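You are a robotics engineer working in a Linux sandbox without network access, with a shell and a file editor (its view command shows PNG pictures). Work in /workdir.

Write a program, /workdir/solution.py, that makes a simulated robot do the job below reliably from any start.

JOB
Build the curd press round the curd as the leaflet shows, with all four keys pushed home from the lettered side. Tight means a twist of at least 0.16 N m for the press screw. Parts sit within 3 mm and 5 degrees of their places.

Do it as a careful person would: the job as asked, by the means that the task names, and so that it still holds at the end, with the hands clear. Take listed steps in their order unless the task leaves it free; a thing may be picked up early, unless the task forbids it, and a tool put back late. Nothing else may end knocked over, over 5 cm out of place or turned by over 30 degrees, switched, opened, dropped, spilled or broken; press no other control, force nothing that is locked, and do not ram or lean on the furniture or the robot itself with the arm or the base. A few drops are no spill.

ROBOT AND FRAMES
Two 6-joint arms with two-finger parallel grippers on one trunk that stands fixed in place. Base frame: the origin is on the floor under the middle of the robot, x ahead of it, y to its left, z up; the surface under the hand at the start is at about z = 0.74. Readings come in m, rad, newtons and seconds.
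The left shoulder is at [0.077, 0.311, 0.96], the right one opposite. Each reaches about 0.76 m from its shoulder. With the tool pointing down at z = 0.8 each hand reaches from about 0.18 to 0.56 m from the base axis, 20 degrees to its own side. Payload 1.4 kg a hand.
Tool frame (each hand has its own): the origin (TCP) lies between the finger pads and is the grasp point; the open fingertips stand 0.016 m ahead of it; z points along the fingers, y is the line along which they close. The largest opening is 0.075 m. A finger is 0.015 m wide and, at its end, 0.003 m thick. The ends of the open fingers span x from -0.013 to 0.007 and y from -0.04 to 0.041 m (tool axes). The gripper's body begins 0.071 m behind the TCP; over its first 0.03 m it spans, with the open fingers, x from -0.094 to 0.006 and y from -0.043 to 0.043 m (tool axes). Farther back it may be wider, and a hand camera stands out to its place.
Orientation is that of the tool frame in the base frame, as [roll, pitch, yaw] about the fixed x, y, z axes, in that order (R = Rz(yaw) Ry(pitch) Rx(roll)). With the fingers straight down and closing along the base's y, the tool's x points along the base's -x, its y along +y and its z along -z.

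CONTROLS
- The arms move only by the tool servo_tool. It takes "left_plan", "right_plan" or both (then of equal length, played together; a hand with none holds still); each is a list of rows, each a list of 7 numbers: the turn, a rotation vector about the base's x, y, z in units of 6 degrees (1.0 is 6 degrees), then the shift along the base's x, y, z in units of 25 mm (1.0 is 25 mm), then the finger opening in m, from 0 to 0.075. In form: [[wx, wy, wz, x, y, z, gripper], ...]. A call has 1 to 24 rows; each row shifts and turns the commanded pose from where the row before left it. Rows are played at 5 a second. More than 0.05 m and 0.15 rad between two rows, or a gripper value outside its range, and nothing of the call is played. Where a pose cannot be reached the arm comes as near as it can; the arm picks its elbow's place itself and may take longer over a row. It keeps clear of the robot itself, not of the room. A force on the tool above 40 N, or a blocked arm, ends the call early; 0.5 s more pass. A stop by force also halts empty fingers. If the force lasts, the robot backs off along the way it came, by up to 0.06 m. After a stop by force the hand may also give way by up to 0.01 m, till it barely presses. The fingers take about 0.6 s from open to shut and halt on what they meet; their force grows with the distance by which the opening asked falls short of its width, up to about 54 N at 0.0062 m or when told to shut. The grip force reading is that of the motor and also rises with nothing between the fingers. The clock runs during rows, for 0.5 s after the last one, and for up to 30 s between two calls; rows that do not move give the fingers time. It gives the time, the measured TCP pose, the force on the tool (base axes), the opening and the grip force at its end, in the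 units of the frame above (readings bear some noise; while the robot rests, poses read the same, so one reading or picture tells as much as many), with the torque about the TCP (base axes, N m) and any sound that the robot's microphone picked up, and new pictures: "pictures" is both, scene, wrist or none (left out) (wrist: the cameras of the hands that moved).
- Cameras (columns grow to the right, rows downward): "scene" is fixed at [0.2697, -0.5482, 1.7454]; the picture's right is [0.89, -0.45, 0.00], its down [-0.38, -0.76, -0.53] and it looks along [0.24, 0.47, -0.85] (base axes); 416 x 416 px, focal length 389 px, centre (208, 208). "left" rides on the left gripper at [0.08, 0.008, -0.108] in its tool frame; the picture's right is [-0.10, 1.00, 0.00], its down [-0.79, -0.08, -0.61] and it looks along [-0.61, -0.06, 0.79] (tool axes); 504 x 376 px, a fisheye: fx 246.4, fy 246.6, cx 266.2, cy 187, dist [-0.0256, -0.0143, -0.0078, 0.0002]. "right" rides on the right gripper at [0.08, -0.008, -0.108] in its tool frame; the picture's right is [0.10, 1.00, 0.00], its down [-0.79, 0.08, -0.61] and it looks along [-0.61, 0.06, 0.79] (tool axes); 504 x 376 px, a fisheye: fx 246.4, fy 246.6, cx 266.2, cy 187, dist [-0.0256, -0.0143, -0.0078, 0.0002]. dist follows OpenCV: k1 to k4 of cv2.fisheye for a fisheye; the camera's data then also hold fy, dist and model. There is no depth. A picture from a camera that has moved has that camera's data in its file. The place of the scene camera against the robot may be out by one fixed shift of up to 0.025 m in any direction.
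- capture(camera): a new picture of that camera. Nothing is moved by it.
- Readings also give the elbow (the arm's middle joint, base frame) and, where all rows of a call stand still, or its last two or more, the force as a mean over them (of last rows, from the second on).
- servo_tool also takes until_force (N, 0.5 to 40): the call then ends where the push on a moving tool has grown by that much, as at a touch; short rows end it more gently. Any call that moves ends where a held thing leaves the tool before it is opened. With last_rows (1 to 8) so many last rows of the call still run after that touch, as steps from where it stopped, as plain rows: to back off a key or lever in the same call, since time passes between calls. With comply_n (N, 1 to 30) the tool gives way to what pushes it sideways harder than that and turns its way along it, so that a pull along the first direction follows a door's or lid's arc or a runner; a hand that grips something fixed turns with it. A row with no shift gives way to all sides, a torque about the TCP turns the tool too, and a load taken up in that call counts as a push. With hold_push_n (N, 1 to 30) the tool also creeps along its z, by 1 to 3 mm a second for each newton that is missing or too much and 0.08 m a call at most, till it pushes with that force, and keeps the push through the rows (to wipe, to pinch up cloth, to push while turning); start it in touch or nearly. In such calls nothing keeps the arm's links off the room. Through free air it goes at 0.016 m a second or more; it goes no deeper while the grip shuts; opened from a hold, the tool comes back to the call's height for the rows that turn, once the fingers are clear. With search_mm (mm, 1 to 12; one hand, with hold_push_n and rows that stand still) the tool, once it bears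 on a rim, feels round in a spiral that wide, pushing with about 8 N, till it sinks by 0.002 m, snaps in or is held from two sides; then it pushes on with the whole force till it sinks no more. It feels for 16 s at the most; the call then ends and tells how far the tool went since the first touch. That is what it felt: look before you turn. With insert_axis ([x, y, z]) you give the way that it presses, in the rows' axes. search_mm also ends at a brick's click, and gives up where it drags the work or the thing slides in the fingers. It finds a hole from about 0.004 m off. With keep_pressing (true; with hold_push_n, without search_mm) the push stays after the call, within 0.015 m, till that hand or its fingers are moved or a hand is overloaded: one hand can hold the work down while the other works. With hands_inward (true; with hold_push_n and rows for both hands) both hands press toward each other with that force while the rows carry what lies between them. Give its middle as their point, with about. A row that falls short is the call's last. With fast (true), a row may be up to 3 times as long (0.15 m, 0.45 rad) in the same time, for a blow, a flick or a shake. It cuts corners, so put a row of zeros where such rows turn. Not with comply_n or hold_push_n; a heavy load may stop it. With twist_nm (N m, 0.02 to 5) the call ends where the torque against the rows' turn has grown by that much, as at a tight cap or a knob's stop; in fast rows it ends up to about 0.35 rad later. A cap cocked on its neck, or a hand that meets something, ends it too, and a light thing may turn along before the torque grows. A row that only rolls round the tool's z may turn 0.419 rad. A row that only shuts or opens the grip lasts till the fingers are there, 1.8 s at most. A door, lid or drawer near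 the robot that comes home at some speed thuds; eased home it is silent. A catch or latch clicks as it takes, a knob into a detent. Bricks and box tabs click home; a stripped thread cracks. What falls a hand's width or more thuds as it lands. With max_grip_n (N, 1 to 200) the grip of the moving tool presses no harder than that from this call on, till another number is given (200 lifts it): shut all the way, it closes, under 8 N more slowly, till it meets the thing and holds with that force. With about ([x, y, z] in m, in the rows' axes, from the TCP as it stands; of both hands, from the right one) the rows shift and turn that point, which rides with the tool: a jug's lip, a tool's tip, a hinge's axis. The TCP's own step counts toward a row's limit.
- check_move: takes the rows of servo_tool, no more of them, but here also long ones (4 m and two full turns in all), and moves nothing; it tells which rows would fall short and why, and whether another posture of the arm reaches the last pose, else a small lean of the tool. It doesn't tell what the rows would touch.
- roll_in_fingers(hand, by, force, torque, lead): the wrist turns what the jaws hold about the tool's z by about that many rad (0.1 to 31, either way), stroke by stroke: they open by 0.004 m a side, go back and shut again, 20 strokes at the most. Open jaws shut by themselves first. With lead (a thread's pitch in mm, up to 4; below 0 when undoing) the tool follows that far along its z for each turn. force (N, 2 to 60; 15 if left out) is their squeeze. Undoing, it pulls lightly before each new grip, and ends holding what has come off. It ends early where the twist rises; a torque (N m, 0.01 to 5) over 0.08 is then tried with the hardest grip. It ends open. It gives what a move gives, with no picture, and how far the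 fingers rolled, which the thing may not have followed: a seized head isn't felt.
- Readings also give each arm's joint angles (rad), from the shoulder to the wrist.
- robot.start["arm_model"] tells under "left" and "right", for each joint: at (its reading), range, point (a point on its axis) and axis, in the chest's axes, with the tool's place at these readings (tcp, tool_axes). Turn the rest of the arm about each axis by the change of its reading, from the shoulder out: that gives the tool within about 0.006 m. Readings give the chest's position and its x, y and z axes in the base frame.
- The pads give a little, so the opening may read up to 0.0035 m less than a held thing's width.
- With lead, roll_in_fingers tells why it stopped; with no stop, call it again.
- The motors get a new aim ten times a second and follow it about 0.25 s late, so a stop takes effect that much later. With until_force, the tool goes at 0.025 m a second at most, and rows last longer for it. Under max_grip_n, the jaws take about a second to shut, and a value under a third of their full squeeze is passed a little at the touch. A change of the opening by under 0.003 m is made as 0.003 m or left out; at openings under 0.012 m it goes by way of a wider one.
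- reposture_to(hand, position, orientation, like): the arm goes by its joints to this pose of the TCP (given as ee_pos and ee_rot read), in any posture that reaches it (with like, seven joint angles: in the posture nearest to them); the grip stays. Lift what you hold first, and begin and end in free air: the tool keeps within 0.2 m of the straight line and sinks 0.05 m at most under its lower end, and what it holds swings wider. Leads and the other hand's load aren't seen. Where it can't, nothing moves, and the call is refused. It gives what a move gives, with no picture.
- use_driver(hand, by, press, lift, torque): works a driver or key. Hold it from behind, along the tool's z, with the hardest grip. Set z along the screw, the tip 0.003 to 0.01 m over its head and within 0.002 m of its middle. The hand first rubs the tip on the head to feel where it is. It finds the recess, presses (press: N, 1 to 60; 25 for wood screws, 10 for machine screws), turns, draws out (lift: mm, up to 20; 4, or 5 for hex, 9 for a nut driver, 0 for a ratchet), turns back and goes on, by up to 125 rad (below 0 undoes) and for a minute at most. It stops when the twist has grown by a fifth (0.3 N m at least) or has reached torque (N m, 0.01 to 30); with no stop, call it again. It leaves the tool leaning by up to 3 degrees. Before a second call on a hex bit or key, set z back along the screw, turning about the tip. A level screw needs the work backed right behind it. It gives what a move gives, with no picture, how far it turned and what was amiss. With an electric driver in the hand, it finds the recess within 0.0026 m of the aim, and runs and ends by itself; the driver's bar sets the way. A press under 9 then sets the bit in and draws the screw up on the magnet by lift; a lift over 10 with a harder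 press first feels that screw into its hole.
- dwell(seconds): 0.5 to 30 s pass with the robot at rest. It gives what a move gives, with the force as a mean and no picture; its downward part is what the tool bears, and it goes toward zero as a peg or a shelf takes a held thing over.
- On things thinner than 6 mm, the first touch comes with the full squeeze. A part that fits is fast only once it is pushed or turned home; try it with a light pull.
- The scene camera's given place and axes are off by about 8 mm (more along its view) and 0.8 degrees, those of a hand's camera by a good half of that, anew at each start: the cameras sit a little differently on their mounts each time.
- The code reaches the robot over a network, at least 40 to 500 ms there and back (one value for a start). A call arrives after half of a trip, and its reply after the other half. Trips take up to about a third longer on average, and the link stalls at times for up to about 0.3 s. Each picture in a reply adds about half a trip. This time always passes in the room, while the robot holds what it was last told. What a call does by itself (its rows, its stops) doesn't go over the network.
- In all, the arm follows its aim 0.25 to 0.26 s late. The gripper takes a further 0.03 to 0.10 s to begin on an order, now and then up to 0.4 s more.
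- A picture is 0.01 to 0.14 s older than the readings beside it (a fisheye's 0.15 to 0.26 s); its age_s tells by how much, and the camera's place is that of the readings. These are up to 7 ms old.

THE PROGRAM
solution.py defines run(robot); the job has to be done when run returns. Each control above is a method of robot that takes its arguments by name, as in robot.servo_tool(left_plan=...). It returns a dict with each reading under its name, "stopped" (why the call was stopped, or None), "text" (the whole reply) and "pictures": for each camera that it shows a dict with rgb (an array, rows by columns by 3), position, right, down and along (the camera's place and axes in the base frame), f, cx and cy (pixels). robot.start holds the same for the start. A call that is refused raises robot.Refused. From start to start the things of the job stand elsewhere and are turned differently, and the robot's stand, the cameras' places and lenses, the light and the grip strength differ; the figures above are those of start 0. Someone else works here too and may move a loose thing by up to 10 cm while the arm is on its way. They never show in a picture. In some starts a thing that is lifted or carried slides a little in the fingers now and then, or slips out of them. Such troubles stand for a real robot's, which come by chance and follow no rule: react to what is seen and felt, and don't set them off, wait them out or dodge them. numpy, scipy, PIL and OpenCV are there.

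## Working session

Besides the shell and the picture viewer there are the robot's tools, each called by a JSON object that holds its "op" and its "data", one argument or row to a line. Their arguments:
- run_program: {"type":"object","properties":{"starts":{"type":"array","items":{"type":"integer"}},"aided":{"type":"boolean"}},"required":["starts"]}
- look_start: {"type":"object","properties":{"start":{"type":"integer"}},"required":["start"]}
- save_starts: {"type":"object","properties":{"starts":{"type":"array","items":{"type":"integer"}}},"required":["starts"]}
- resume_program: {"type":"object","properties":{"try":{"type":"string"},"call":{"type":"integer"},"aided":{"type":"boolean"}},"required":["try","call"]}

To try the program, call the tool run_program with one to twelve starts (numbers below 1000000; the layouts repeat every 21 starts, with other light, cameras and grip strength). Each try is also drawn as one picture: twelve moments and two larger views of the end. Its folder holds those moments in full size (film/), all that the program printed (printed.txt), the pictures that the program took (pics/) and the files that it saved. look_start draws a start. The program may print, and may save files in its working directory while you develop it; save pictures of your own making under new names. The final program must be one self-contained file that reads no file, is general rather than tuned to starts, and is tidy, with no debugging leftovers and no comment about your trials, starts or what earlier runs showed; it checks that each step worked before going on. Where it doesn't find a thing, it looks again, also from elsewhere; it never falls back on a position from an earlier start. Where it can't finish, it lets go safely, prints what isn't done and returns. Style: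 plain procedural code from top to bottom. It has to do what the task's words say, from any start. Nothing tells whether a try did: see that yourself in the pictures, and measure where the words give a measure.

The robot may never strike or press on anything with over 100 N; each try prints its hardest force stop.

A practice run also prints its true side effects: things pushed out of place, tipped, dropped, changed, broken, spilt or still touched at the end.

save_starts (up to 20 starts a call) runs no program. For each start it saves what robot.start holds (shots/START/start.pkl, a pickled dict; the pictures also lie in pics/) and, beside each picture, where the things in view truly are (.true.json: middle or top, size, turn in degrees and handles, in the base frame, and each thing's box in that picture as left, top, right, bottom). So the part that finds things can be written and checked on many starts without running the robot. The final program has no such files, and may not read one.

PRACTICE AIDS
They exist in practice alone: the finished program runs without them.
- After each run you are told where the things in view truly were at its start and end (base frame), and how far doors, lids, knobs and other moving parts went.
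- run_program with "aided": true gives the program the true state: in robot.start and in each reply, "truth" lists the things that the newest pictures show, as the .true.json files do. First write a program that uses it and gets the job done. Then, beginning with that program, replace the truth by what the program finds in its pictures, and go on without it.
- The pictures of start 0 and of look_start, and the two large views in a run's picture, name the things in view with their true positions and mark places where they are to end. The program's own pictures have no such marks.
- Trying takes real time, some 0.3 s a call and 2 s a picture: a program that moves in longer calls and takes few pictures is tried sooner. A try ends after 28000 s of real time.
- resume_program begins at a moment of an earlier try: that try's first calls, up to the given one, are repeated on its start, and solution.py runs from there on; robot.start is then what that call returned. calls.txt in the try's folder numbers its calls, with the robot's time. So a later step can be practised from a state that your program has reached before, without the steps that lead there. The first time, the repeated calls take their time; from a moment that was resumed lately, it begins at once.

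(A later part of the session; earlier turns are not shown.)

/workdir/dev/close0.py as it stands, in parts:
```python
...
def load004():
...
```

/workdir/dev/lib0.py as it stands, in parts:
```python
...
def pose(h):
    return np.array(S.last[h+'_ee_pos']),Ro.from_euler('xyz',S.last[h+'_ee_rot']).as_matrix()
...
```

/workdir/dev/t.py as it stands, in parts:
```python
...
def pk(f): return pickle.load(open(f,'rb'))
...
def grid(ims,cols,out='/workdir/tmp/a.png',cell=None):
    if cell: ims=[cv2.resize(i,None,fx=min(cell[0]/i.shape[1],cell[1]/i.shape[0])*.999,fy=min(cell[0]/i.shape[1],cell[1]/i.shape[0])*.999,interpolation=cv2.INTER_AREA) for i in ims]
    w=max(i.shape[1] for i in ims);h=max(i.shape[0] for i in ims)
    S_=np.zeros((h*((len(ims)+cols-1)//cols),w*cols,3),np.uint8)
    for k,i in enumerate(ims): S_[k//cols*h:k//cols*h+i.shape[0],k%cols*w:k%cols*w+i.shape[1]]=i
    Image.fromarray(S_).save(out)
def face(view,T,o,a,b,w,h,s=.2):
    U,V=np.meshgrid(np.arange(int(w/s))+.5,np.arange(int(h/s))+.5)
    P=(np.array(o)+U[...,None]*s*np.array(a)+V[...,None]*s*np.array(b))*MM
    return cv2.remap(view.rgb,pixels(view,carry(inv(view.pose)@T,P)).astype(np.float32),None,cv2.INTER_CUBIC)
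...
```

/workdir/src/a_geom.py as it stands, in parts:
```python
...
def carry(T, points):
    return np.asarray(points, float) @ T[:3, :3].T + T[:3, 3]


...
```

```bash
cd /workdir; cat src/d_vision.py src/e_hand.py
```

```text
# ---------------------------------------------------------------- pictures

def bulge(view, angle):
    k, square = view.dist, np.minimum(angle, 1.3) ** 2
    return 1 + square * (k[0] + square * (k[1] + square * (k[2] + square * k[3])))


def pixels(view, points):
    """Where points, given in the camera's frame, lie in the picture."""
    x, y, z = points[..., 0], points[..., 1], points[..., 2]
    if view.dist is None:
        scale = 1 / np.maximum(z, 1e-6)
    else:
        r = np.hypot(x, y) + 1e-12
        angle = np.arctan2(r, z)
        scale = angle * bulge(view, angle) / r
    return np.stack([x * scale, y * scale], -1) * view.focal + view.centre


def rays(view, uv):
    """Unit directions, in the camera's frame, of places in the picture."""
    xy = (np.asarray(uv, float) - view.centre) / view.focal
    r = np.hypot(xy[..., 0], xy[..., 1]) + 1e-12
    angle = np.arctan(r) if view.dist is None else r
    if view.dist is not None:
        for _ in range(6):
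            angle = r / bulge(view, angle)
    return np.concatenate([xy * (np.sin(angle) / r)[..., None], np.cos(angle)[..., None]], -1)


def sample(image, uv):
    uv = np.asarray(uv, np.float32)
    flat = uv.reshape(-1, 2)
    padded = np.zeros((len(flat) // 256 + 1, 256, 2), np.float32)
    padded.reshape(-1, 2)[:len(flat)] = flat
    values = cv2.remap(image, padded, None, cv2.INTER_LINEAR)
    return values.reshape(-1, *image.shape[2:])[:len(flat)].reshape(*uv.shape[:-1], *image.shape[2:])


def make_view(picture):
    """A picture with its camera's data and its gradients of brightness and colour."""
    rgb = np.asarray(picture["rgb"], np.float32)
    axes = np.column_stack([picture["right"], picture["down"], picture["along"]])
    view = SimpleNamespace(
        rgb=np.asarray(picture["rgb"], np.uint8), dist=picture.get("dist"),
        focal=np.array([picture["f"], picture.get("fy", picture["f"])]), centre=np.array([picture["cx"], picture["cy"]]) - 0.5,
        pose=frame(picture["position"], Rotation.from_matrix(axes).as_matrix()))
    soft = cv2.GaussianBlur(rgb, (0, 0), 0.7)
    mix = np.array([[0.35, 0.45, 0.2], [0.9, -0.9, 0], [0.3, 0.3, -0.6]], np.float32)
    channels = cv2.transform(soft, mix)
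    level = cv2.GaussianBlur(channels[..., 0], (0, 0), 2.0)[..., None] + 40
    du, dv = (cv2.resize(cv2.Scharr(channels, -1, *order, scale=1 / 32) / level, None, fx=2, fy=2, interpolation=cv2.INTER_CUBIC)
              for order in ((1, 0), (0, 1)))
    view.slopes = cv2.merge([cv2.transform(product, np.ones((1, 3))) for product in (du * du, du * dv, dv * dv)])
    view.clear = np.zeros(rgb.shape[:2], np.uint8)
    view.clear[3:-3, 3:-3] = 1
    if view.dist is not None:
        v, u = np.indices(rgb.shape[:2])
        view.clear[np.hypot(u - view.centre[0], v - view.centre[1]) > 250] = 0
    return view


def is_clear(view, uv):
    return sample(view.clear, uv) > 0


def edge_strength(view, uv, normals):
    """How sharply the picture changes across the normals at uv, less its change along the edge."""
    uu, mixed, vv = np.moveaxis(sample(view.slopes, 2 * uv + 0.5), -1, 0)
    nu, nv = normals[..., 0].astype(np.float32), normals[..., 1].astype(np.float32)
    across = uu * nu ** 2 + mixed * (2 * nu * nv) + vv * nv ** 2
    return np.sqrt(np.maximum(3 * across - 2 * (uu + vv), 0))


# ---------------------------------------------------------------- fitting a shape to a picture

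EDGE_FLOOR = 0.025


def hidden_by(boxes, eye, points, margin):
    """Which points the boxes, grown by margin, hide from the eye; all in one frame."""
    steps = (1 / (points - eye + 1e-12)).astype(np.float32).T
    low, high = (boxes[:, 0] - margin - eye).astype(np.float32), (boxes[:, 1] + margin - eye).astype(np.float32)
    enter, leave = 0.0, 1.0
    for axis in range(3):
        a, b = low[:, axis, None] * steps[axis], high[:, axis, None] * steps[axis]
        enter, leave = np.maximum(enter, np.minimum(a, b)), np.minimum(leave, np.maximum(a, b))
    return (enter < leave).any(0)


def outline(view, form, T, others=(), margin=1.0 * MM):
    """The edge points of form at T that view can see: points and tangents in form's frame, and weights."""
    eye = carry(inv(T), view.pose[:3, 3])
    points, tangents, weights = [form.points], [form.tangents], [form.weights]
    for x, y, radius, bottom, top in form.tubes:
        bearing = np.arctan2(eye[1] - y, eye[0] - x)
        spread = np.arccos(min(1.0, radius / np.hypot(eye[0] - x, eye[1] - y)))
        n = max(2, round((top - bottom) / (2 * MM)))
        for a in (bearing - spread, bearing + spread):
            points.append([[x + radius * np.cos(a), y + radius * np.sin(a), bottom + (top - bottom) * (i + 0.5) / n] for i in range(n)])
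            tangents.append([Z * (top - bottom) / n] * n)
            weights.append(np.ones(n))
    points, tangents, weights = (np.concatenate(a) for a in (points, tangents, weights))
    seen = np.flatnonzero(is_clear(view, pixels(view, carry(inv(view.pose) @ T, points))))
    seen = seen[~hidden_by(form.boxes, eye, points[seen], -0.1 * MM)]
    for other, place in others:
        into = inv(place) @ T
        bounds = np.array([[other.low, other.high]])
        near = seen[hidden_by(bounds, carry(into, eye), carry(into, points[seen]), margin)]
        if len(near):
            seen = np.setdiff1d(seen, near[hidden_by(other.boxes, carry(into, eye), carry(into, points[near]), margin)])
    return points[seen], tangents[seen], weights[seen]


def drawn(view, T, points, tangents):
    """Pixels, unit normals and lengths in pixels of edge pieces."""
    into = inv(view.pose) @ T
    uv = pixels(view, carry(into, points))
    along = pixels(view, carry(into, points + tangents * 0.1)) - uv
    length = np.hypot(along[:, 0], along[:, 1]) + 1e-9
    return uv, np.column_stack([-along[:, 1], along[:, 0]]) / length[:, None], length * 10


def edge_peaks(view, uv, normals, reach):
    """Offsets and merits of the picture's edges along each normal, within reach pixels."""
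    step = 0.5 if reach < 5 else 1.0
    offsets = np.arange(-reach - step, reach + 1.5 * step, step)
    offsets = offsets.astype(np.float32)
    places = np.stack([uv[:, a, None].astype(np.float32) + offsets * normals[:, a, None].astype(np.float32) for a in (0, 1)], -1)
    s = edge_strength(view, places, normals[:, None])
    before, middle, after = s[:, :-2], s[:, 1:-1], s[:, 2:]
    peak = (middle > before) & (middle >= after) & is_clear(view, places[:, 1:-1])
    fine = np.clip((before - after) / np.minimum(2 * (before - 2 * middle + after), -1e-9), -0.5, 0.5)
    return offsets[1:-1] + fine * step, peak * middle ** 2 / (middle ** 2 + EDGE_FLOOR ** 2) * np.sqrt(0.3 + np.minimum(middle / 0.15, 0.7))


def jacobian(view, T, points, normals):
    """How far each edge point moves along its normal for a nudge of T."""
    arms = points @ T[:3, :3].T
    seen = carry(inv(view.pose), arms + T[:3, 3])
    uv = pixels(view, seen)
    pull = np.column_stack([((pixels(view, seen + 1e-5 * axis) - uv) * normals).sum(1) for axis in view.pose[:3, :3]]) / 1e-5
    return np.column_stack([np.cross(arms, pull), pull])


def firmness(turns, shifts, axes=None):
    """The information matrix of a pose known within turns (degrees) and shifts (mm) along the axes."""
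    R = np.kron(np.eye(2), np.eye(3) if axes is None else axes[:3, :3])
    return R @ np.diag(np.r_[np.ones(3) * turns * DEG, np.ones(3) * shifts * MM] ** -2) @ R.T


def match(view, form, T, others=()):
    """The share of the visible outline that lies on edges of the picture, and its length in pixels."""
    points, tangents, weights = outline(view, form, T, others)
    if len(points) < 4:
        return 0.0, 0.0
    uv, normals, length = drawn(view, T, points, tangents)
    offsets, merit = edge_peaks(view, uv, normals, 2)
    weights = weights * length
    return float((merit * np.exp(-offsets ** 2 / 2)).max(1) @ weights / weights.sum()), float(weights.sum())


def fit(view, form, T, known, others=(), blurs=(4, 2.5, 1.5, 1.0, 0.7), prior=None):
    """Move form from T till its outline lies on the picture's edges; known tells how firm the prior pose is."""
    prior = T if prior is None else prior
    info = known
    for blur in blurs:
        points, tangents, weights = outline(view, form, T, others)
        if len(points) < 6:
            break
        uv, normals, length = drawn(view, T, points, tangents)
        offsets, merit = edge_peaks(view, uv, normals, int(np.ceil(2.5 * blur)))
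        J = jacobian(view, T, points, normals)
        weights = weights * np.minimum(length, 4) / 8
        off, move = gap(prior, T), np.zeros(6)
        for _ in range(5):
            rest = offsets - (J @ move).astype(np.float32)[:, None]
            share = merit * np.exp(-np.minimum(rest ** 2 / (2 * blur ** 2), 30))
            share /= share.sum(1, keepdims=True) + 0.15
            w = weights / max(0.4, 0.5 * blur) ** 2
            info = known + J.T @ (J * (w * share.sum(1))[:, None])
            move = np.linalg.solve(info, J.T @ (w * (share * offsets).sum(1)) - known @ off)
        T = nudged(T, move)
    score, length = match(view, form, T, others)
    off = gap(prior, T)
    return SimpleNamespace(pose=T, score=score, length=length, info=info, strain=float(off @ known @ off))


def slides(view, form, T, reach, others=(), count=3):
    """The few shifts of form across the line of sight, within reach pixels, that best match the picture."""
    points, tangents, weights = outline(view, form, T, others)
    if len(points) < 6:
        return [T]
    some = slice(None, None, max(1, len(points) // 150))
    uv, normals, length = drawn(view, T, points[some], tangents[some])
    steps = np.arange(-reach, reach + 1, 1.5)
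    grid = np.stack(np.meshgrid(steps, steps), -1)
    places = uv.astype(np.float32) + grid[:, :, None].astype(np.float32)
    s = edge_strength(view, places, normals)
    merit = np.where(is_clear(view, places), s / (s + 2 * EDGE_FLOOR), 0.2) @ (weights[some] * length)
    merit = merit.astype(np.float32)
    peaks = np.argwhere(merit >= cv2.dilate(merit, np.ones((3, 3))))
    peaks = sorted(peaks, key=lambda p: -merit[tuple(p)])[:count]
    middle = carry(inv(view.pose) @ T, points.mean(0))
    at = pixels(view, middle)
    return [shifted(T, view.pose[:3, :3] @ (rays(view, at + grid[tuple(p)]) * norm(middle) - middle)) for p in peaks]


def locate(view, form, T, known, others=(), reach=12):
    """fit, begun at several places round T; the best of them."""
    fits = [fit(view, form, start, known, others, (3, 2, 1.5, 1.0, 0.7), T) for start in slides(view, form, T, reach, others)]
    return max(fits, key=lambda f: f.score - 0.004 * f.strain)


# ---------------------------------------------------------------- the gripper in its own camera

FINGER_OUTLINES = np.array([
    [[-48, 1.0, -41], [-40.9, 1.7, -26.2], [-6.3, 0.1, 14.2], [7.5, 0.2, 16.3], [7.8, 2.0, 15.5], [8.0, 6.3, -12.7], [8.7, 23.2, -54.2], [8.3, 23.7, -62]],
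    [[-46.7, 1.9, -32.4], [-28, 1.0, -10.3], [-9.7, 0.0, 11.8], [7.5, 0.2, 16.3], [7.8, 2.0, 15.5], [8.1, 6.7, -12.9], [8.1, 22.3, -50.1], [5.1, 24.4, -64.8]]])


def finger_outlines(hand, opening):
    """The two fingers' outlines, as their camera sees them, in mm in the tool's frame."""
    return [(chain + [0, opening / MM / 2, 0]) * [1, s * SIDE[hand], 1] for chain, s in zip(FINGER_OUTLINES, BOTH)]


def find_mount(view, hand, opening, mount=None):
    """The camera's true place on the gripper, from the outline of the fingers."""
    lines = [pair for chain in finger_outlines(hand, opening) for pair in zip(chain, chain[1:])]
    fingers = shape([block(1, 1, -200, -199)], lines=lines)
    own = SimpleNamespace(**{**vars(view), "pose": np.eye(4)})
    return inv(locate(own, fingers, inv(nominal_mount(hand)), firmness(0.4, 5), reach=24).pose)


def mask_gripper(view, hand, opening, mount):
    def trace(chain):
        points = np.concatenate([np.linspace(a, b, 5) for a, b in zip(chain, chain[1:])])
        return np.round(pixels(view, carry(inv(mount), points * MM))).astype(np.int32)

    covered = np.zeros_like(view.clear)
    for chain in finger_outlines(hand, opening):
        cv2.fillPoly(covered, [trace(np.vstack([chain, chain[-1] - 15 * Z, chain[0] - 15 * Z]))], 1)
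    rack = trace(np.array([[6, -200, -62], [6, -50, -62], [6, 0, -62], [6, 50, -62], [6, 200, -62]]))
    cv2.fillPoly(covered, [np.vstack([rack, [[600, 500], [-100, 500]]]).astype(np.int32)], 1)
    view.clear[cv2.dilate(covered, cv2.getStructuringElement(cv2.MORPH_ELLIPSE, (7, 7))) > 0] = 0
```

```bash
cd /workdir; cat dev/t.py dev/close0.py dev/m_parts.py dev/calib0.py dev/lib0.py; cat solution.py
```

```text
import os;os.environ["OPENBLAS_NUM_THREADS"]="1"
import glob,pickle,json,sys,os,time
from PIL import Image
for _f in sorted(glob.glob('/workdir/src/*.py')): exec(compile(open(_f).read(),_f,'exec'))
np.set_printoptions(precision=3,suppress=True,linewidth=200)
def pk(f): return pickle.load(open(f,'rb'))
def overlay(view,items,s=2,crop=None,others=True):
    im=cv2.resize(view.rgb,None,fx=s,fy=s,interpolation=cv2.INTER_CUBIC)
    cols=[(0,255,255),(255,0,255),(255,255,0),(0,255,0),(255,0,0),(80,80,255)]
    for k,(form,T) in enumerate(items):
        p,t,w=outline(view,form,T,[it for j,it in enumerate(items) if j!=k] if others else ())
        for u,v in (pixels(view,carry(inv(view.pose)@T,p))+.5)*s:
            if 0<=int(v)<im.shape[0] and 0<=int(u)<im.shape[1]:
                im[int(v):int(v)+(2 if s>3 else 1),int(u):int(u)+(2 if s>3 else 1)]=cols[k%6]
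    if crop is not None: im=im[max(0,int(crop[1]*s)):int(crop[3]*s),max(0,int(crop[0]*s)):int(crop[2]*s)]
    return im
def around(view,form,T,pad=12):
    c=np.array(list(itertools.product(*zip(form.low,form.high))))
    uv=pixels(view,carry(inv(view.pose)@T,np.vstack([c,form.points])));return [*(uv.min(0)-pad),*(uv.max(0)+pad)]
def grid(ims,cols,out='/workdir/tmp/a.png',cell=None):
    if cell: ims=[cv2.resize(i,None,fx=min(cell[0]/i.shape[1],cell[1]/i.shape[0])*.999,fy=min(cell[0]/i.shape[1],cell[1]/i.shape[0])*.999,interpolation=cv2.INTER_AREA) for i in ims]
    w=max(i.shape[1] for i in ims);h=max(i.shape[0] for i in ims)
    S_=np.zeros((h*((len(ims)+cols-1)//cols),w*cols,3),np.uint8)
    for k,i in enumerate(ims): S_[k//cols*h:k//cols*h+i.shape[0],k%cols*w:k%cols*w+i.shape[1]]=i
    Image.fromarray(S_).save(out)
def face(view,T,o,a,b,w,h,s=.2):
    U,V=np.meshgrid(np.arange(int(w/s))+.5,np.arange(int(h/s))+.5)
    P=(np.array(o)+U[...,None]*s*np.array(a)+V[...,None]*s*np.array(b))*MM
    return cv2.remap(view.rgb,pixels(view,carry(inv(view.pose)@T,P)).astype(np.float32),None,cv2.INTER_CUBIC)
def read_pose(r,h): return frame(r[h+'_ee_pos'],Rotation.from_euler('xyz',r[h+'_ee_rot']).as_matrix())
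def measure(make,par,sig,obs,blurs=(1.5,1.2,1,.8,.7,.7),K=None):
    """obs: list of [view,T,others]; refines par (dict) and poses"""
    names=list(sig);par={k:x+.0137*(i+1) for i,(k,x) in enumerate(par.items())};p0=dict(par);K=firmness(3,10) if K is None else K
    for blur in blurs:
        F=make(**par);D=[]
        for n in names:
            G=make(**{**par,n:par[n]+.004})
            if G.points.shape!=F.points.shape: G=make(**{**par,n:par[n]-.004});D.append(-(G.points-F.points)/.004)
            else: D.append((G.points-F.points)/.004)
        from scipy.spatial import cKDTree
        tree=cKDTree(F.points)
        H=np.diag([sig[n]**-2. for n in names]);g=-H@np.array([par[n]-p0[n] for n in names]);back=[]
        for o in obs:
            v,T,oth=o
            P,Tn,W=outline(v,F,T,oth);dd,I=tree.query(P);uv,nn,l=drawn(v,T,P,Tn)
            off,m=edge_peaks(v,uv,nn,int(np.ceil(2.5*blur)));sh=m*np.exp(-off**2/2/blur**2);sh/=sh.sum(1,keepdims=True)+.15
            w=W*np.minimum(l,4)/8/.25
            J=jacobian(v,T,P,nn);A=np.column_stack([(J[:,3:]*(d[I]@T[:3,:3].T)).sum(1) for d in D])
            ws=w*sh.sum(1);wr=w*(sh*off).sum(1)
            Hjj=K+J.T@(J*ws[:,None]);Hja=J.T@(A*ws[:,None]);gj=J.T@wr
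            S1=np.linalg.solve(Hjj,Hja);s2=np.linalg.solve(Hjj,gj)
            H=H+A.T@(A*ws[:,None])-Hja.T@S1;g=g+A.T@wr-Hja.T@s2;back.append((S1,s2))
        d=np.linalg.solve(H,g)
        for n,x in zip(names,d): par[n]+=x
        for o,(S1,s2) in zip(obs,back): o[1]=nudged(o[1],s2-S1@d)
    sd=np.sqrt(np.diag(np.linalg.inv(H)))
    print({n:(round(float(par[n]),2),round(float(x),2)) for n,x in zip(names,sd)})
    return par
if os.path.exists('/workdir/tmp/a.png'): os.remove('/workdir/tmp/a.png')
exec(open('/workdir/dev/t.py').read())
M=pk('dev/mounts.pkl')
def load004():
    V=[]
    fs=sorted(glob.glob('runs/004_start0/snap*.pkl'))[:24];mt={}
    for f in fs:
        d=pk(f);h='left' if 'left' in f else 'right'
        v=make_view(d['r']['pictures'][h])
        if h not in mt: mt[h]=find_mount(v,h,.075)
        mask_gripper(v,h,.075,mt[h]);v.read=read_pose(d['last'],h);v.pose=v.read@mt[h];v.h=h;v.m=mt[h];v.q=np.delete(d['last'][h+'_joint angles'],2);V.append(v)
    return V
TB=frame([.459,-.004,.785],rz(-20*DEG))
if __name__=='__main__':
    V=load004();ims=[];obs=[]
    for i in (10,11,12,13,22,23):
        v=V[i]
        f=max([fit(v,BASE,st,firmness(4,30),blurs=(6,5,4,3,2,1.5,1,.7,.7),prior=TB) for st in slides(v,BASE,TB,36,count=5)],key=lambda f:f.score)
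        print(i,f.score,gap(TB,f.pose)/np.r_[[DEG]*3,[MM]*3]);obs.append([v,f.pose,()])
        if i<12: ims.append((255*(face(v,f.pose,[-140,-65,5],X,-Z,280,55,.2)/255)**.6).astype(np.uint8))
        if i>20: ims.append((255*(face(v,f.pose,[140,65,5],-X,-Z,280,55,.2)/255)**.6).astype(np.uint8))
    ims.append(face(obs[2][0],obs[2][1],[-140,70,0],X,-Y,280,140,.2))
    Image.fromarray(np.vstack(ims)).save('tmp/a.png')
    def make(H,mx,kw,kh,kz,md):
        return shape([block(270,130,-H,0)],[block(26.2,26.2,-md,1,x=100*s) for s in BOTH]+[block(140.6,14.5,-12,1,y=37.4*s) for s in BOTH]+[block(90,62,-4,1)]+[block(kw,110,-kz-kh/2,-kz+kh/2,x=mx*s,y=-20) for s in BOTH],step=2)
    par=dict(H=40,mx=100,kw=9,kh=9,kz=18,md=32);measure(make,par,{k:2 for k in par},obs)
__name__='x';exec(open('/workdir/dev/close0.py').read())
V=load004()
def plate(L=88,W=57,H=11,p=12,gw=3,gd=3): return shape([block(L,W,0,H)],[block(gw,70,H-gd,20,x=p*(i-2.5)) for i in range(6)])
def curd(L=84,W=54,H=40): return shape([block(L,W,0,H)])
def gb(L=140,W=14,H=74,gx=50,gw=11,gd=5): return shape([block(L,W,0,H)],[block(gw,10,-1,90,x=gx*s,y=W/2+5-gd) for s in BOTH])
def eb(L=70,W=10,H=62): return shape([block(L,W,0,H)])
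def fol(L=88,W=59,h=10,H=31,r=14,ri=9.5): return shape([block(L,W,0,h)],rounds=[(0,0,r,h,H),(0,0,ri,H,H)])
def pad(r=9,H=19): return shape([],rounds=[(0,0,r,0,H)])
def upr(W=26,H=178,sh=128,tw=20,tw2=20,k1=14,k2=155,kw=9,kh=9): return shape([block(W,W,0,sh),block(tw,tw2,sh,H)],[block(kw,40,k-kh/2,k+kh/2) for k in(k1,k2)])
def key(L=110,hw=16,hl=20,w=8,h=8): return shape([block(hl,hw,-hw/2,hw/2,x=-hl/2),block(L-hl,w,-h/2,h/2,x=(L-hl)/2)])
def skey(L=64,**k): return key(L=L,**k)
def beam(L=250,W=40,H=22,hx=100,hw=21,hw2=21,n=20,r=8): return shape([block(L,W,0,H)],[block(hw,hw2,-1,30,x=hx*s) for s in BOTH],rounds=[(0,0,r,H,H)],lines=[((a*n/2,b*n/2,H),(-b*n/2,a*n/2,H)) for a in BOTH for b in BOTH])
def lying(c,yaw,half): 
    R=rz(yaw*DEG)@rx(np.pi/2);return frame(np.array(c)-R[:,2]*half,R)
def up(c,yaw):
    R=rz(yaw*DEG)@rx(np.pi/2)@rz(np.pi/2);return frame(np.array(c)-R[:,2]*.089,R)
def ky(c,L): return frame(np.array(c)-rz(-7*DEG)[:,0]*(L/2-.02),rz(-7*DEG))
things={'plate':(plate,[frame([.423,.424,.75],rz(-87*DEG))],[15,16,18,19,20]),
'curd':(curd,[frame([.325,.465,.75],rz(42*DEG))],[14,18,20]),
'gb':(gb,[frame([.491,.408,.75],rz(-87*DEG)),frame([.546,.411,.75],rz(-87*DEG))],[16,17,19,20]),
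'eb':(eb,[frame([.5,.253,.75],rz(-87*DEG)),frame([.554,.256,.75],rz(-87*DEG))],[16,17,19,21]),
'fol':(fol,[frame([.406,.301,.75],rz(-87*DEG))],[14,15,16,18,20,21]),
'pad':(pad,[frame([.352,.25,.75])],[14,15,18,21]),
'upr':(upr,[up([.433,-.254,.763],-7),up([.484,-.261,.763],-7)],[3,4,5,6,7,9]),
'key':(key,[ky([.368,-.167,.758],.11),ky([.362,-.217,.758],.11)],[0,1,8,9]),
'skey':(skey,[ky([.333,-.263,.758],.064),ky([.327,-.313,.758],.064)],[0,1,2,8]),
'beam':(beam,[frame([.552,-.352,.75],rz(68*DEG))],[3,4,5,6,7])}
import inspect
ims=[];OBS={}
for n in sys.argv[1:]:
    make,Ts,idx=things[n];F=make();obs=[]
    for i in idx:
        v=V[i];T0=Ts[0]
        corr=nudged(v.pose,np.zeros(6))
        best=None
        for st in slides(v,F,T0,30,count=8):
            f=fit(v,F,st,firmness(3,12),blurs=(4,3,2,1.5,1,.7,.7),prior=T0)
            sc=f.score-.004*f.strain;ps=[f.pose]
            if len(Ts)>1:
                oth=[(F,f.pose)]
                f2=fit(v,F,f.pose@inv(Ts[0])@Ts[1],firmness(2,3),oth);sc+=f2.score;ps.append(f2.pose)
            if best is None or sc>best[0]: best=(sc,ps)
        ps=best[1]
        for j,p in enumerate(ps): obs.append([v,p,[(F,q) for k,q in enumerate(ps) if k!=j]])
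    par={k:p.default for k,p in inspect.signature(key if n=='skey' else make).parameters.items()}
    if n=='skey':par['L']=64
    fixed={'plate':'L','curd':'L','gb':'L','eb':'L','fol':'L','pad':'r','upr':'H','key':'L','skey':'L','beam':'L'}[n]
    print(n,end=' ');par=measure(make,par,{k:3 for k in par if k!=fixed},obs,blurs=(3,2.5,2,1.5,1,1,.7,.7));F=make(**par);OBS[n]=[(V.index(o[0]) if False else [k for k,u in enumerate(V) if u is o[0]][0],o[1]) for o in obs]
    for k in range(0,len(obs),len(Ts))[:4]:
        o=obs[k:k+len(Ts)];b=np.array([around(o[0][0],F,x[1],6) for x in o])
        ims.append(overlay(o[0][0],[(F,x[1]) for x in o],4,[*b[:,:2].min(0),*b[:,2:].max(0)]))
    while len(ims)%4: ims.append(np.zeros((50,50,3),np.uint8))
    pickle.dump(OBS[n],open(f'tmp/obs_{n}.pkl','wb'))
grid(ims,4,cell=(500,380))
exec(open('/workdir/dev/t.py').read())
out=[];ims=[]
for s in (1,3,5,6,10,13):
    R=[None]+[pk(f'runs/006_start{s}/r{k:03d}.pkl') for k in range(1,22)]
    B=[t for t in R[3]['truth'] if t['name']=='press base'][0]
    TB=frame([*B['centre'][:2],.785],rz(B['yaw']*DEG))
    for h in HANDS:
        ms=[find_mount(make_view(R[k]['pictures'][h]),h,.075) for k in (1,2,3)]
        print(s,h,[np.round(carry(inv(m),[0,0,0])*1000,1) for m in ms])
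        m=ms[0]
        for k in [1,2,3,4,5,6]+list(range(8,14) if h=='left' else range(15,21)):
            r=R[k];v=make_view(r['pictures'][h]);mask_gripper(v,h,r[h+'_gripper_width'],m)
            v.pose=read_pose(r,h)@m
            t=time.time()
            fs=[fit(v,BASE,st,firmness(4,30),blurs=(6,5,4,3,2,1.5,1,.7,.7),prior=TB) for st in slides(v,BASE,TB,36,count=5)]
            f=max(fs,key=lambda f:f.score)
            cam=TB@inv(f.pose)@v.pose
            tool=cam@inv(m)
            e=gap(read_pose(r,h),tool)/np.r_[[DEG]*3,[MM]*3]
            if s in(1,):print(k,round(f.score,2),int(f.length),np.round(e,1),round(time.time()-t,2))
            out.append(dict(s=s,h=h,k=k,q=np.delete(r[h+'_joint angles'],2),read=read_pose(r,h),m=m,TB=TB,seen=inv(v.pose)@f.pose,score=f.score,length=f.length,info=f.info,vp=v.pose,F=r[h+'_contact_force']))
            if s==1 and k>7 or s==5 and k==3: ims.append(overlay(v,[(BASE,f.pose)],2,around(v,BASE,f.pose)))
pickle.dump(out,open('dev/calib0.pkl','wb'))
grid(ims[:12],4,cell=(500,400))
print(np.round(sorted(o['score'] for o in out),2)[::6])
import numpy as np, pickle, time
from scipy.spatial.transform import Rotation as Ro
from PIL import Image
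np.set_printoptions(precision=4,suppress=True,linewidth=200)
DOWN=np.array([[-1.,0,0],[0,1,0],[0,0,-1]])
def rot(ax,deg): return Ro.from_rotvec(np.radians(deg)*np.array({'x':[1,0,0],'y':[0,1,0],'z':[0,0,1]}[ax],float)).as_matrix()
class S: pass
def init(robot):
    S.robot=robot;S.last=robot.start;S.grip={'left':.075,'right':.075};S.n=0
def pose(h):
    return np.array(S.last[h+'_ee_pos']),Ro.from_euler('xyz',S.last[h+'_ee_rot']).as_matrix()
def step(h,dp,dw,g=None,v=.04,w=.12,hold=0,**kw):
    n=max(1,int(np.ceil(max(np.linalg.norm(dp)/v,np.linalg.norm(dw)/w))))
    if g is not None:S.grip[h]=g
    rows=[list(np.r_[np.array(dw)/n/np.radians(6),np.array(dp)/n/.025,S.grip[h]])]*n+[[0,0,0,0,0,0,S.grip[h]]]*hold
    for i in range(0,len(rows),24):
        S.last=S.robot.servo_tool(**{h+'_plan':[[float(x) for x in r] for r in rows[i:i+24]]},**kw)
        if S.last['stopped']: print('STOP',S.last['stopped']);break
    return S.last
def goto(h,p,R,g=None,**kw):
    p0,R0=pose(h)
    step(h,np.array(p)-p0,Ro.from_matrix(R@R0.T).as_rotvec(),g,**kw)
    p1,R1=pose(h)
    print('goto',h,np.array(p),'err mm',np.round((p1-p)*1000,1),'deg',np.round(np.degrees(Ro.from_matrix(R1@R.T).as_rotvec()),2),'F',S.last[h+'_contact_force'],'q',S.last[h+'_joint angles'])
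def snap(cam,tag=''):
    r=S.robot.capture(camera=cam)
    S.n+=1
    pickle.dump(dict(r=r,last={k:v for k,v in S.last.items() if k!='pictures'}),open(f'snap{S.n:03d}_{cam}{tag}.pkl','wb'))
    return r
import numpy as np, pickle, time
from scipy.spatial.transform import Rotation as Ro
from PIL import Image
np.set_printoptions(precision=4,suppress=True,linewidth=200)
DOWN=np.array([[-1.,0,0],[0,1,0],[0,0,-1]])
def rot(ax,deg): return Ro.from_rotvec(np.radians(deg)*np.array({'x':[1,0,0],'y':[0,1,0],'z':[0,0,1]}[ax],float)).as_matrix()
class S: pass
def init(robot):
    S.robot=robot;S.last=robot.start;S.grip={'left':.075,'right':.075};S.n=0
def pose(h):
    return np.array(S.last[h+'_ee_pos']),Ro.from_euler('xyz',S.last[h+'_ee_rot']).as_matrix()
def step(h,dp,dw,g=None,v=.04,w=.12,hold=0,**kw):
    n=max(1,int(np.ceil(max(np.linalg.norm(dp)/v,np.linalg.norm(dw)/w))))
    if g is not None:S.grip[h]=g
    rows=[list(np.r_[np.array(dw)/n/np.radians(6),np.array(dp)/n/.025,S.grip[h]])]*n+[[0,0,0,0,0,0,S.grip[h]]]*hold
    for i in range(0,len(rows),24):
        S.last=S.robot.servo_tool(**{h+'_plan':[[float(x) for x in r] for r in rows[i:i+24]]},**kw)
        if S.last['stopped']: print('STOP',S.last['stopped']);break
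    return S.last
def goto(h,p,R,g=None,**kw):
    p0,R0=pose(h)
    step(h,np.array(p)-p0,Ro.from_matrix(R@R0.T).as_rotvec(),g,**kw)
    p1,R1=pose(h)
    print('goto',h,np.array(p),'err mm',np.round((p1-p)*1000,1),'deg',np.round(np.degrees(Ro.from_matrix(R1@R.T).as_rotvec()),2),'F',S.last[h+'_contact_force'],'q',S.last[h+'_joint angles'])
def snap(cam,tag=''):
    r=S.robot.capture(camera=cam)
    S.n+=1
    pickle.dump(dict(r=r,last={k:v for k,v in S.last.items() if k!='pictures'}),open(f'snap{S.n:03d}_{cam}{tag}.pkl','wb'))
    return r
import numpy as np
from scipy.spatial.transform import Rotation as Ro
DOWN=np.array([[-1.,0,0],[0,1,0],[0,0,-1]])
def rx(a): c,s=np.cos(a),np.sin(a);return np.array([[1,0,0],[0,c,-s],[0,s,c]])
def ry(a): c,s=np.cos(a),np.sin(a);return np.array([[c,0,s],[0,1,0],[-s,0,c]])
def rz(a): c,s=np.cos(a),np.sin(a);return np.array([[c,-s,0],[s,c,0],[0,0,1]])
LO=np.array([-2.583,-1.536,.035,-1.536,.035,-2.059]);HI=np.array([3.019,2.059,3.054,1.536,3.107,2.059])
def fk(h,q):
    s=1 if h=='left' else -1
    R=rz(-s*q[0]);p=np.array([.06,.3*s,.96])+R@[.02,0,0]
    R=R@ry(q[1]);p=p+R@[0,0,.264]
    R=R@ry(q[2]-np.pi/2);p=p+R@[.245,0,.06]
    R=R@ry(q[3]-np.pi/2);p=p+R@[0,0,-.074]
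    R=R@rx(s*(q[4]-np.pi/2))@rz(s*q[5])@DOWN
    return p+R@[.044,0,.1663],R
def ik(h,p,R):
    s=1 if h=='left' else -1
    W=np.array(p)-R@[.044,0,.1663]-[.06,.3*s,.96]
    a=np.arctan2(W[1],W[0]);M=rz(-a)@R@DOWN
    th=np.arctan2(M[0,2],M[2,2]);b=np.arcsin(-M[1,2]);c=np.arctan2(M[1,0],M[1,1])
    x=np.hypot(W[0],W[1])-.02+.074*np.sin(th);z=W[2]+.074*np.cos(th)
    L1=.264;L2=np.hypot(.245,.06);d=np.hypot(x,z)
    ce=(d*d-L1*L1-L2*L2)/(2*L1*L2)
    if ce>1: return None
    e=np.arccos(ce)
    q1=np.arctan2(x,z)-np.arctan2(L2*np.sin(e),L1+L2*np.cos(e))
    q2=e+np.arctan2(.06,.245)
    return np.array([-s*a,q1,q2,th-q1-q2+np.pi,s*b+np.pi/2,s*c])
def margin(h,p,R):
    q=ik(h,p,R)
    if q is None: return -1
    lo=LO.copy();lo[2]=.24
    return min((q-lo).min(),(HI-q).min())
def both(goals,g=.075):
    D={}
    for h,(p,R) in goals.items():
        p0,R0=pose(h);D[h]=(np.array(p)-p0,Ro.from_matrix(R@R0.T).as_rotvec())
    n=max(1,*[int(np.ceil(max(np.linalg.norm(a)/.045,np.linalg.norm(b)/.14))) for a,b in D.values()])
    n=min(n,23)
    kw={h+'_plan':[[float(x) for x in np.r_[b/n/np.radians(6),a/n/.025,g]]]*n+[[0,0,0,0,0,0,g]] for h,(a,b) in D.items()}
    S.last=S.robot.servo_tool(pictures='wrist',**kw)
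    if S.last['stopped']:print(S.last['stopped'])
    S.n+=1;pickle.dump(S.last,open(f'r{S.n:03d}.pkl','wb'))
def ori(yaw,tilt,side=0): return rot('z',yaw)@rot('y',-tilt)@rot('x',side)@DOWN
def run(robot):
    init(robot);t=time.time()
    for g,(x,y,z,yaw,tilt) in zip((.075,.075,.075,.04,.02,0),((.36,.3,1.,0,0),(.42,.3,.98,0,15),(.36,.16,.97,-50,5),(.40,.42,.93,0,0),(.46,.25,.93,-20,10),(.40,.3,.93,-80,0))):
        both({'left':([x,y,z],ori(yaw,tilt)),'right':([x,-y,z],ori(-yaw,tilt))},g)
    rng=np.random.default_rng(1)
    B=[t for t in pickle.load(open('r003.pkl','rb'))['truth'] if t['name']=='press base']
    c=np.array(B[0]['centre'])
    for h,s,o in (('left',1,'right'),('right',-1,'left')):
        both({h:([.33,s*.2,.97],DOWN),o:([.3,-s*.38,.97],DOWN)})
        k=0
        while k<6:
            R=ori(-s*rng.uniform(-20,100),rng.uniform(-5,35),rng.uniform(-15,15))
            p=c+[0,0,.02]-R[:,2]*rng.uniform(.08,.18)-R[:,0]*rng.uniform(0,.05)
            if margin(h,p,R)<.1 or p[2]<.88: continue
            both({h:(p,R)});k+=1
    both({'left':([.3,.38,.97],DOWN),'right':([.3,-.38,.97],DOWN)})
    robot.capture(camera='scene')
    print(time.time()-t)
```

```bash
cd /workdir; time python3 dev/m_parts.py curd upr key skey beam
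```

```text
curd {'W': (54.03, 0.27), 'H': (37.45, 0.98)}
upr {'W': (25.9, 0.06), 'sh': (132.54, 0.15), 'tw': (17.99, 0.17), 'tw2': (18.15, 0.09), 'k1': (12.88, 0.23), 'k2': (159.48, 0.17), 'kw': (11.95, 0.39), 'kh': (9.39, 0.23)}
key {'hw': (15.46, 0.15), 'hl': (21.5, 0.21), 'w': (7.97, 0.09), 'h': (7.05, 0.22)}
skey {'hw': (15.44, 0.11), 'hl': (21.81, 0.14), 'w': (7.93, 0.08), 'h': (0.56, 0.28)}
beam {'W': (39.76, 0.28), 'H': (21.49, 0.15), 'hx': (100.37, 0.17), 'hw': (18.92, 0.25), 'hw2': (18.52, 0.3), 'n': (22.4, 0.22), 'r': (7.88, 0.14)}
real	0m24.082s
user	0m20.848s
sys	0m1.212s
```

View /workdir/start0/pics/000_scene.png

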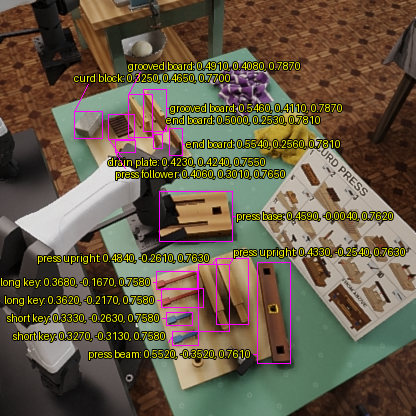

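View /workdir/tmp/a.png

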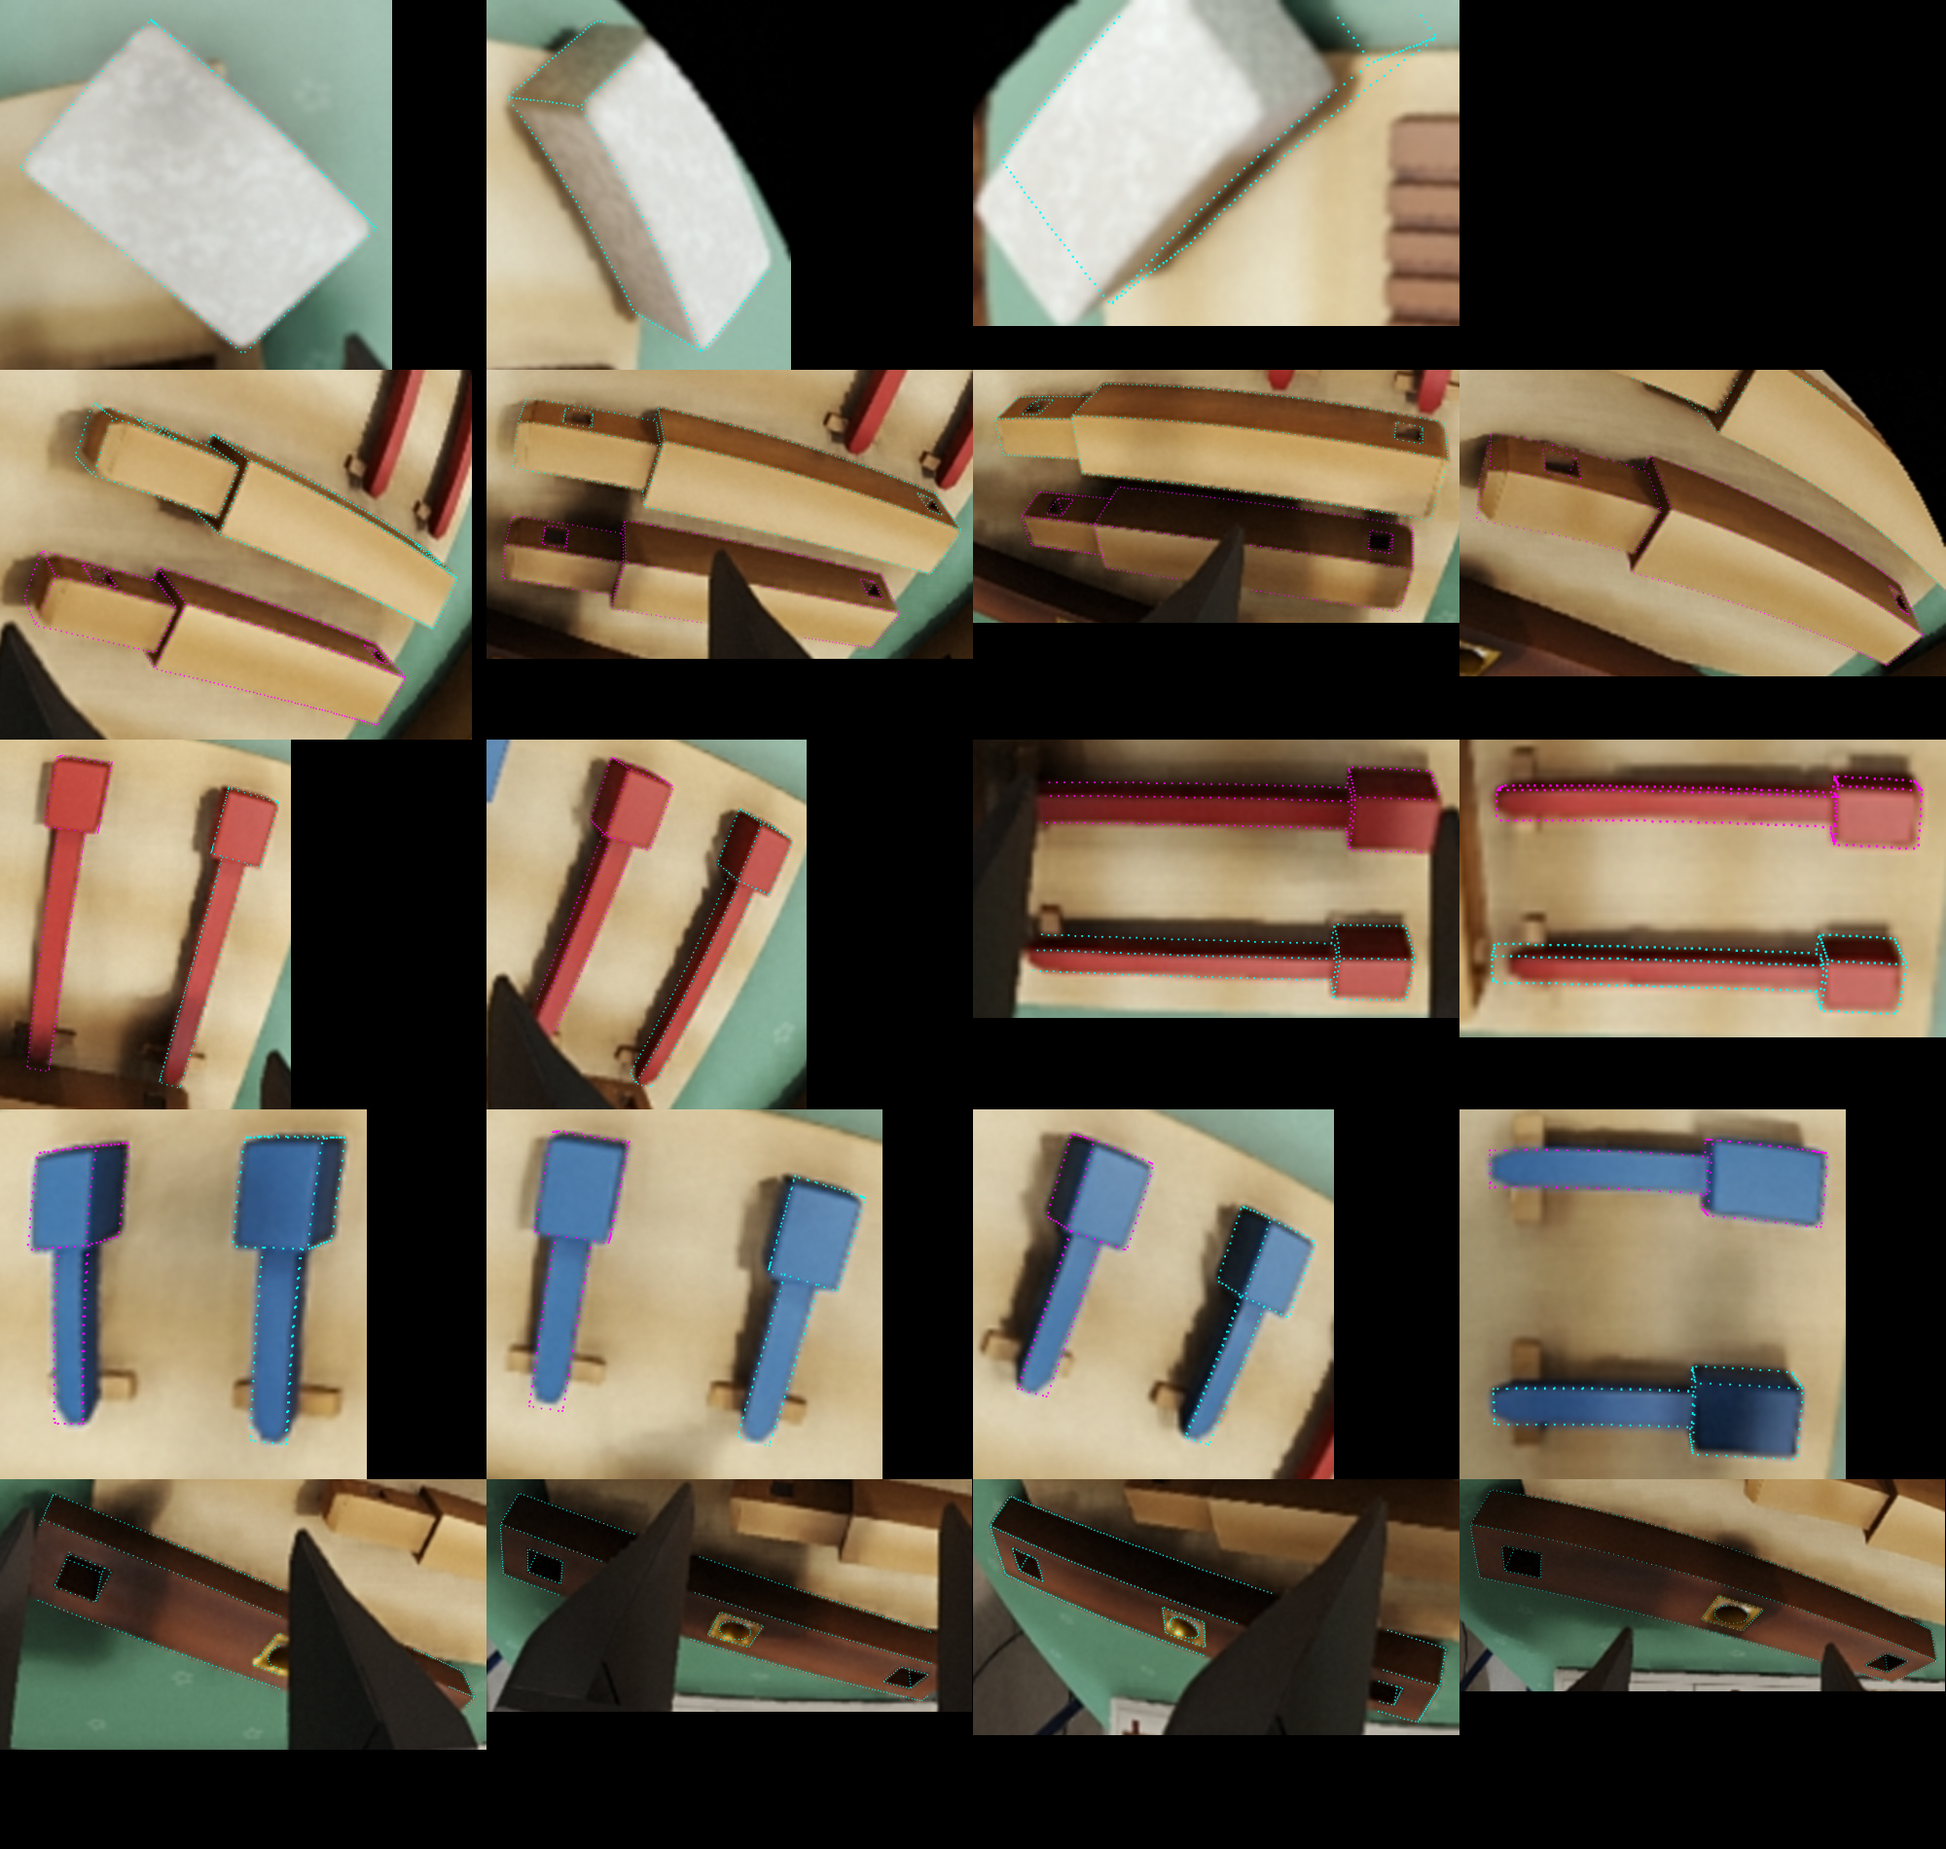

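```bash
cd /workdir; cat > dev/x1.py <<'E'
__name__='x';exec(open('/workdir/dev/close0.py').read())
V=load004()
O=pk('tmp/obs_upr.pkl');ims=[]
for i,T in O:
    v=V[i];eye=carry(inv(T),v.pose[:3,3])
    s=1 if eye[1]>0 else -1
    print(i,eye*1000)
    a=face(v,T,[20,13*s,-6],Z,-X,132,40,.12);b=face(v,T,[20,9*s,126],Z,-X,60,40,.12)
    ims.append((255*(np.hstack([a,b])/255)**.55).astype(np.uint8))
grid([cv2.resize(i,None,fx=.6,fy=.6) for i in ims],2)
E
python3 dev/x1.py
```

```text
3 [183.361  33.036 253.683]
3 [185.425  81.926 253.669]
4 [151.635  82.36  163.975]
4 [154.409 133.866 163.34 ]
5 [155.086  97.669  27.56 ]
5 [156.817 150.374  27.989]
6 [110.069  14.413 196.919]
6 [110.886  77.429 189.081]
7 [191.179 -12.857 174.872]
7 [198.872  12.124 171.778]
9 [293.041  11.869 146.648]
9 [333.042  10.267  83.452]
```

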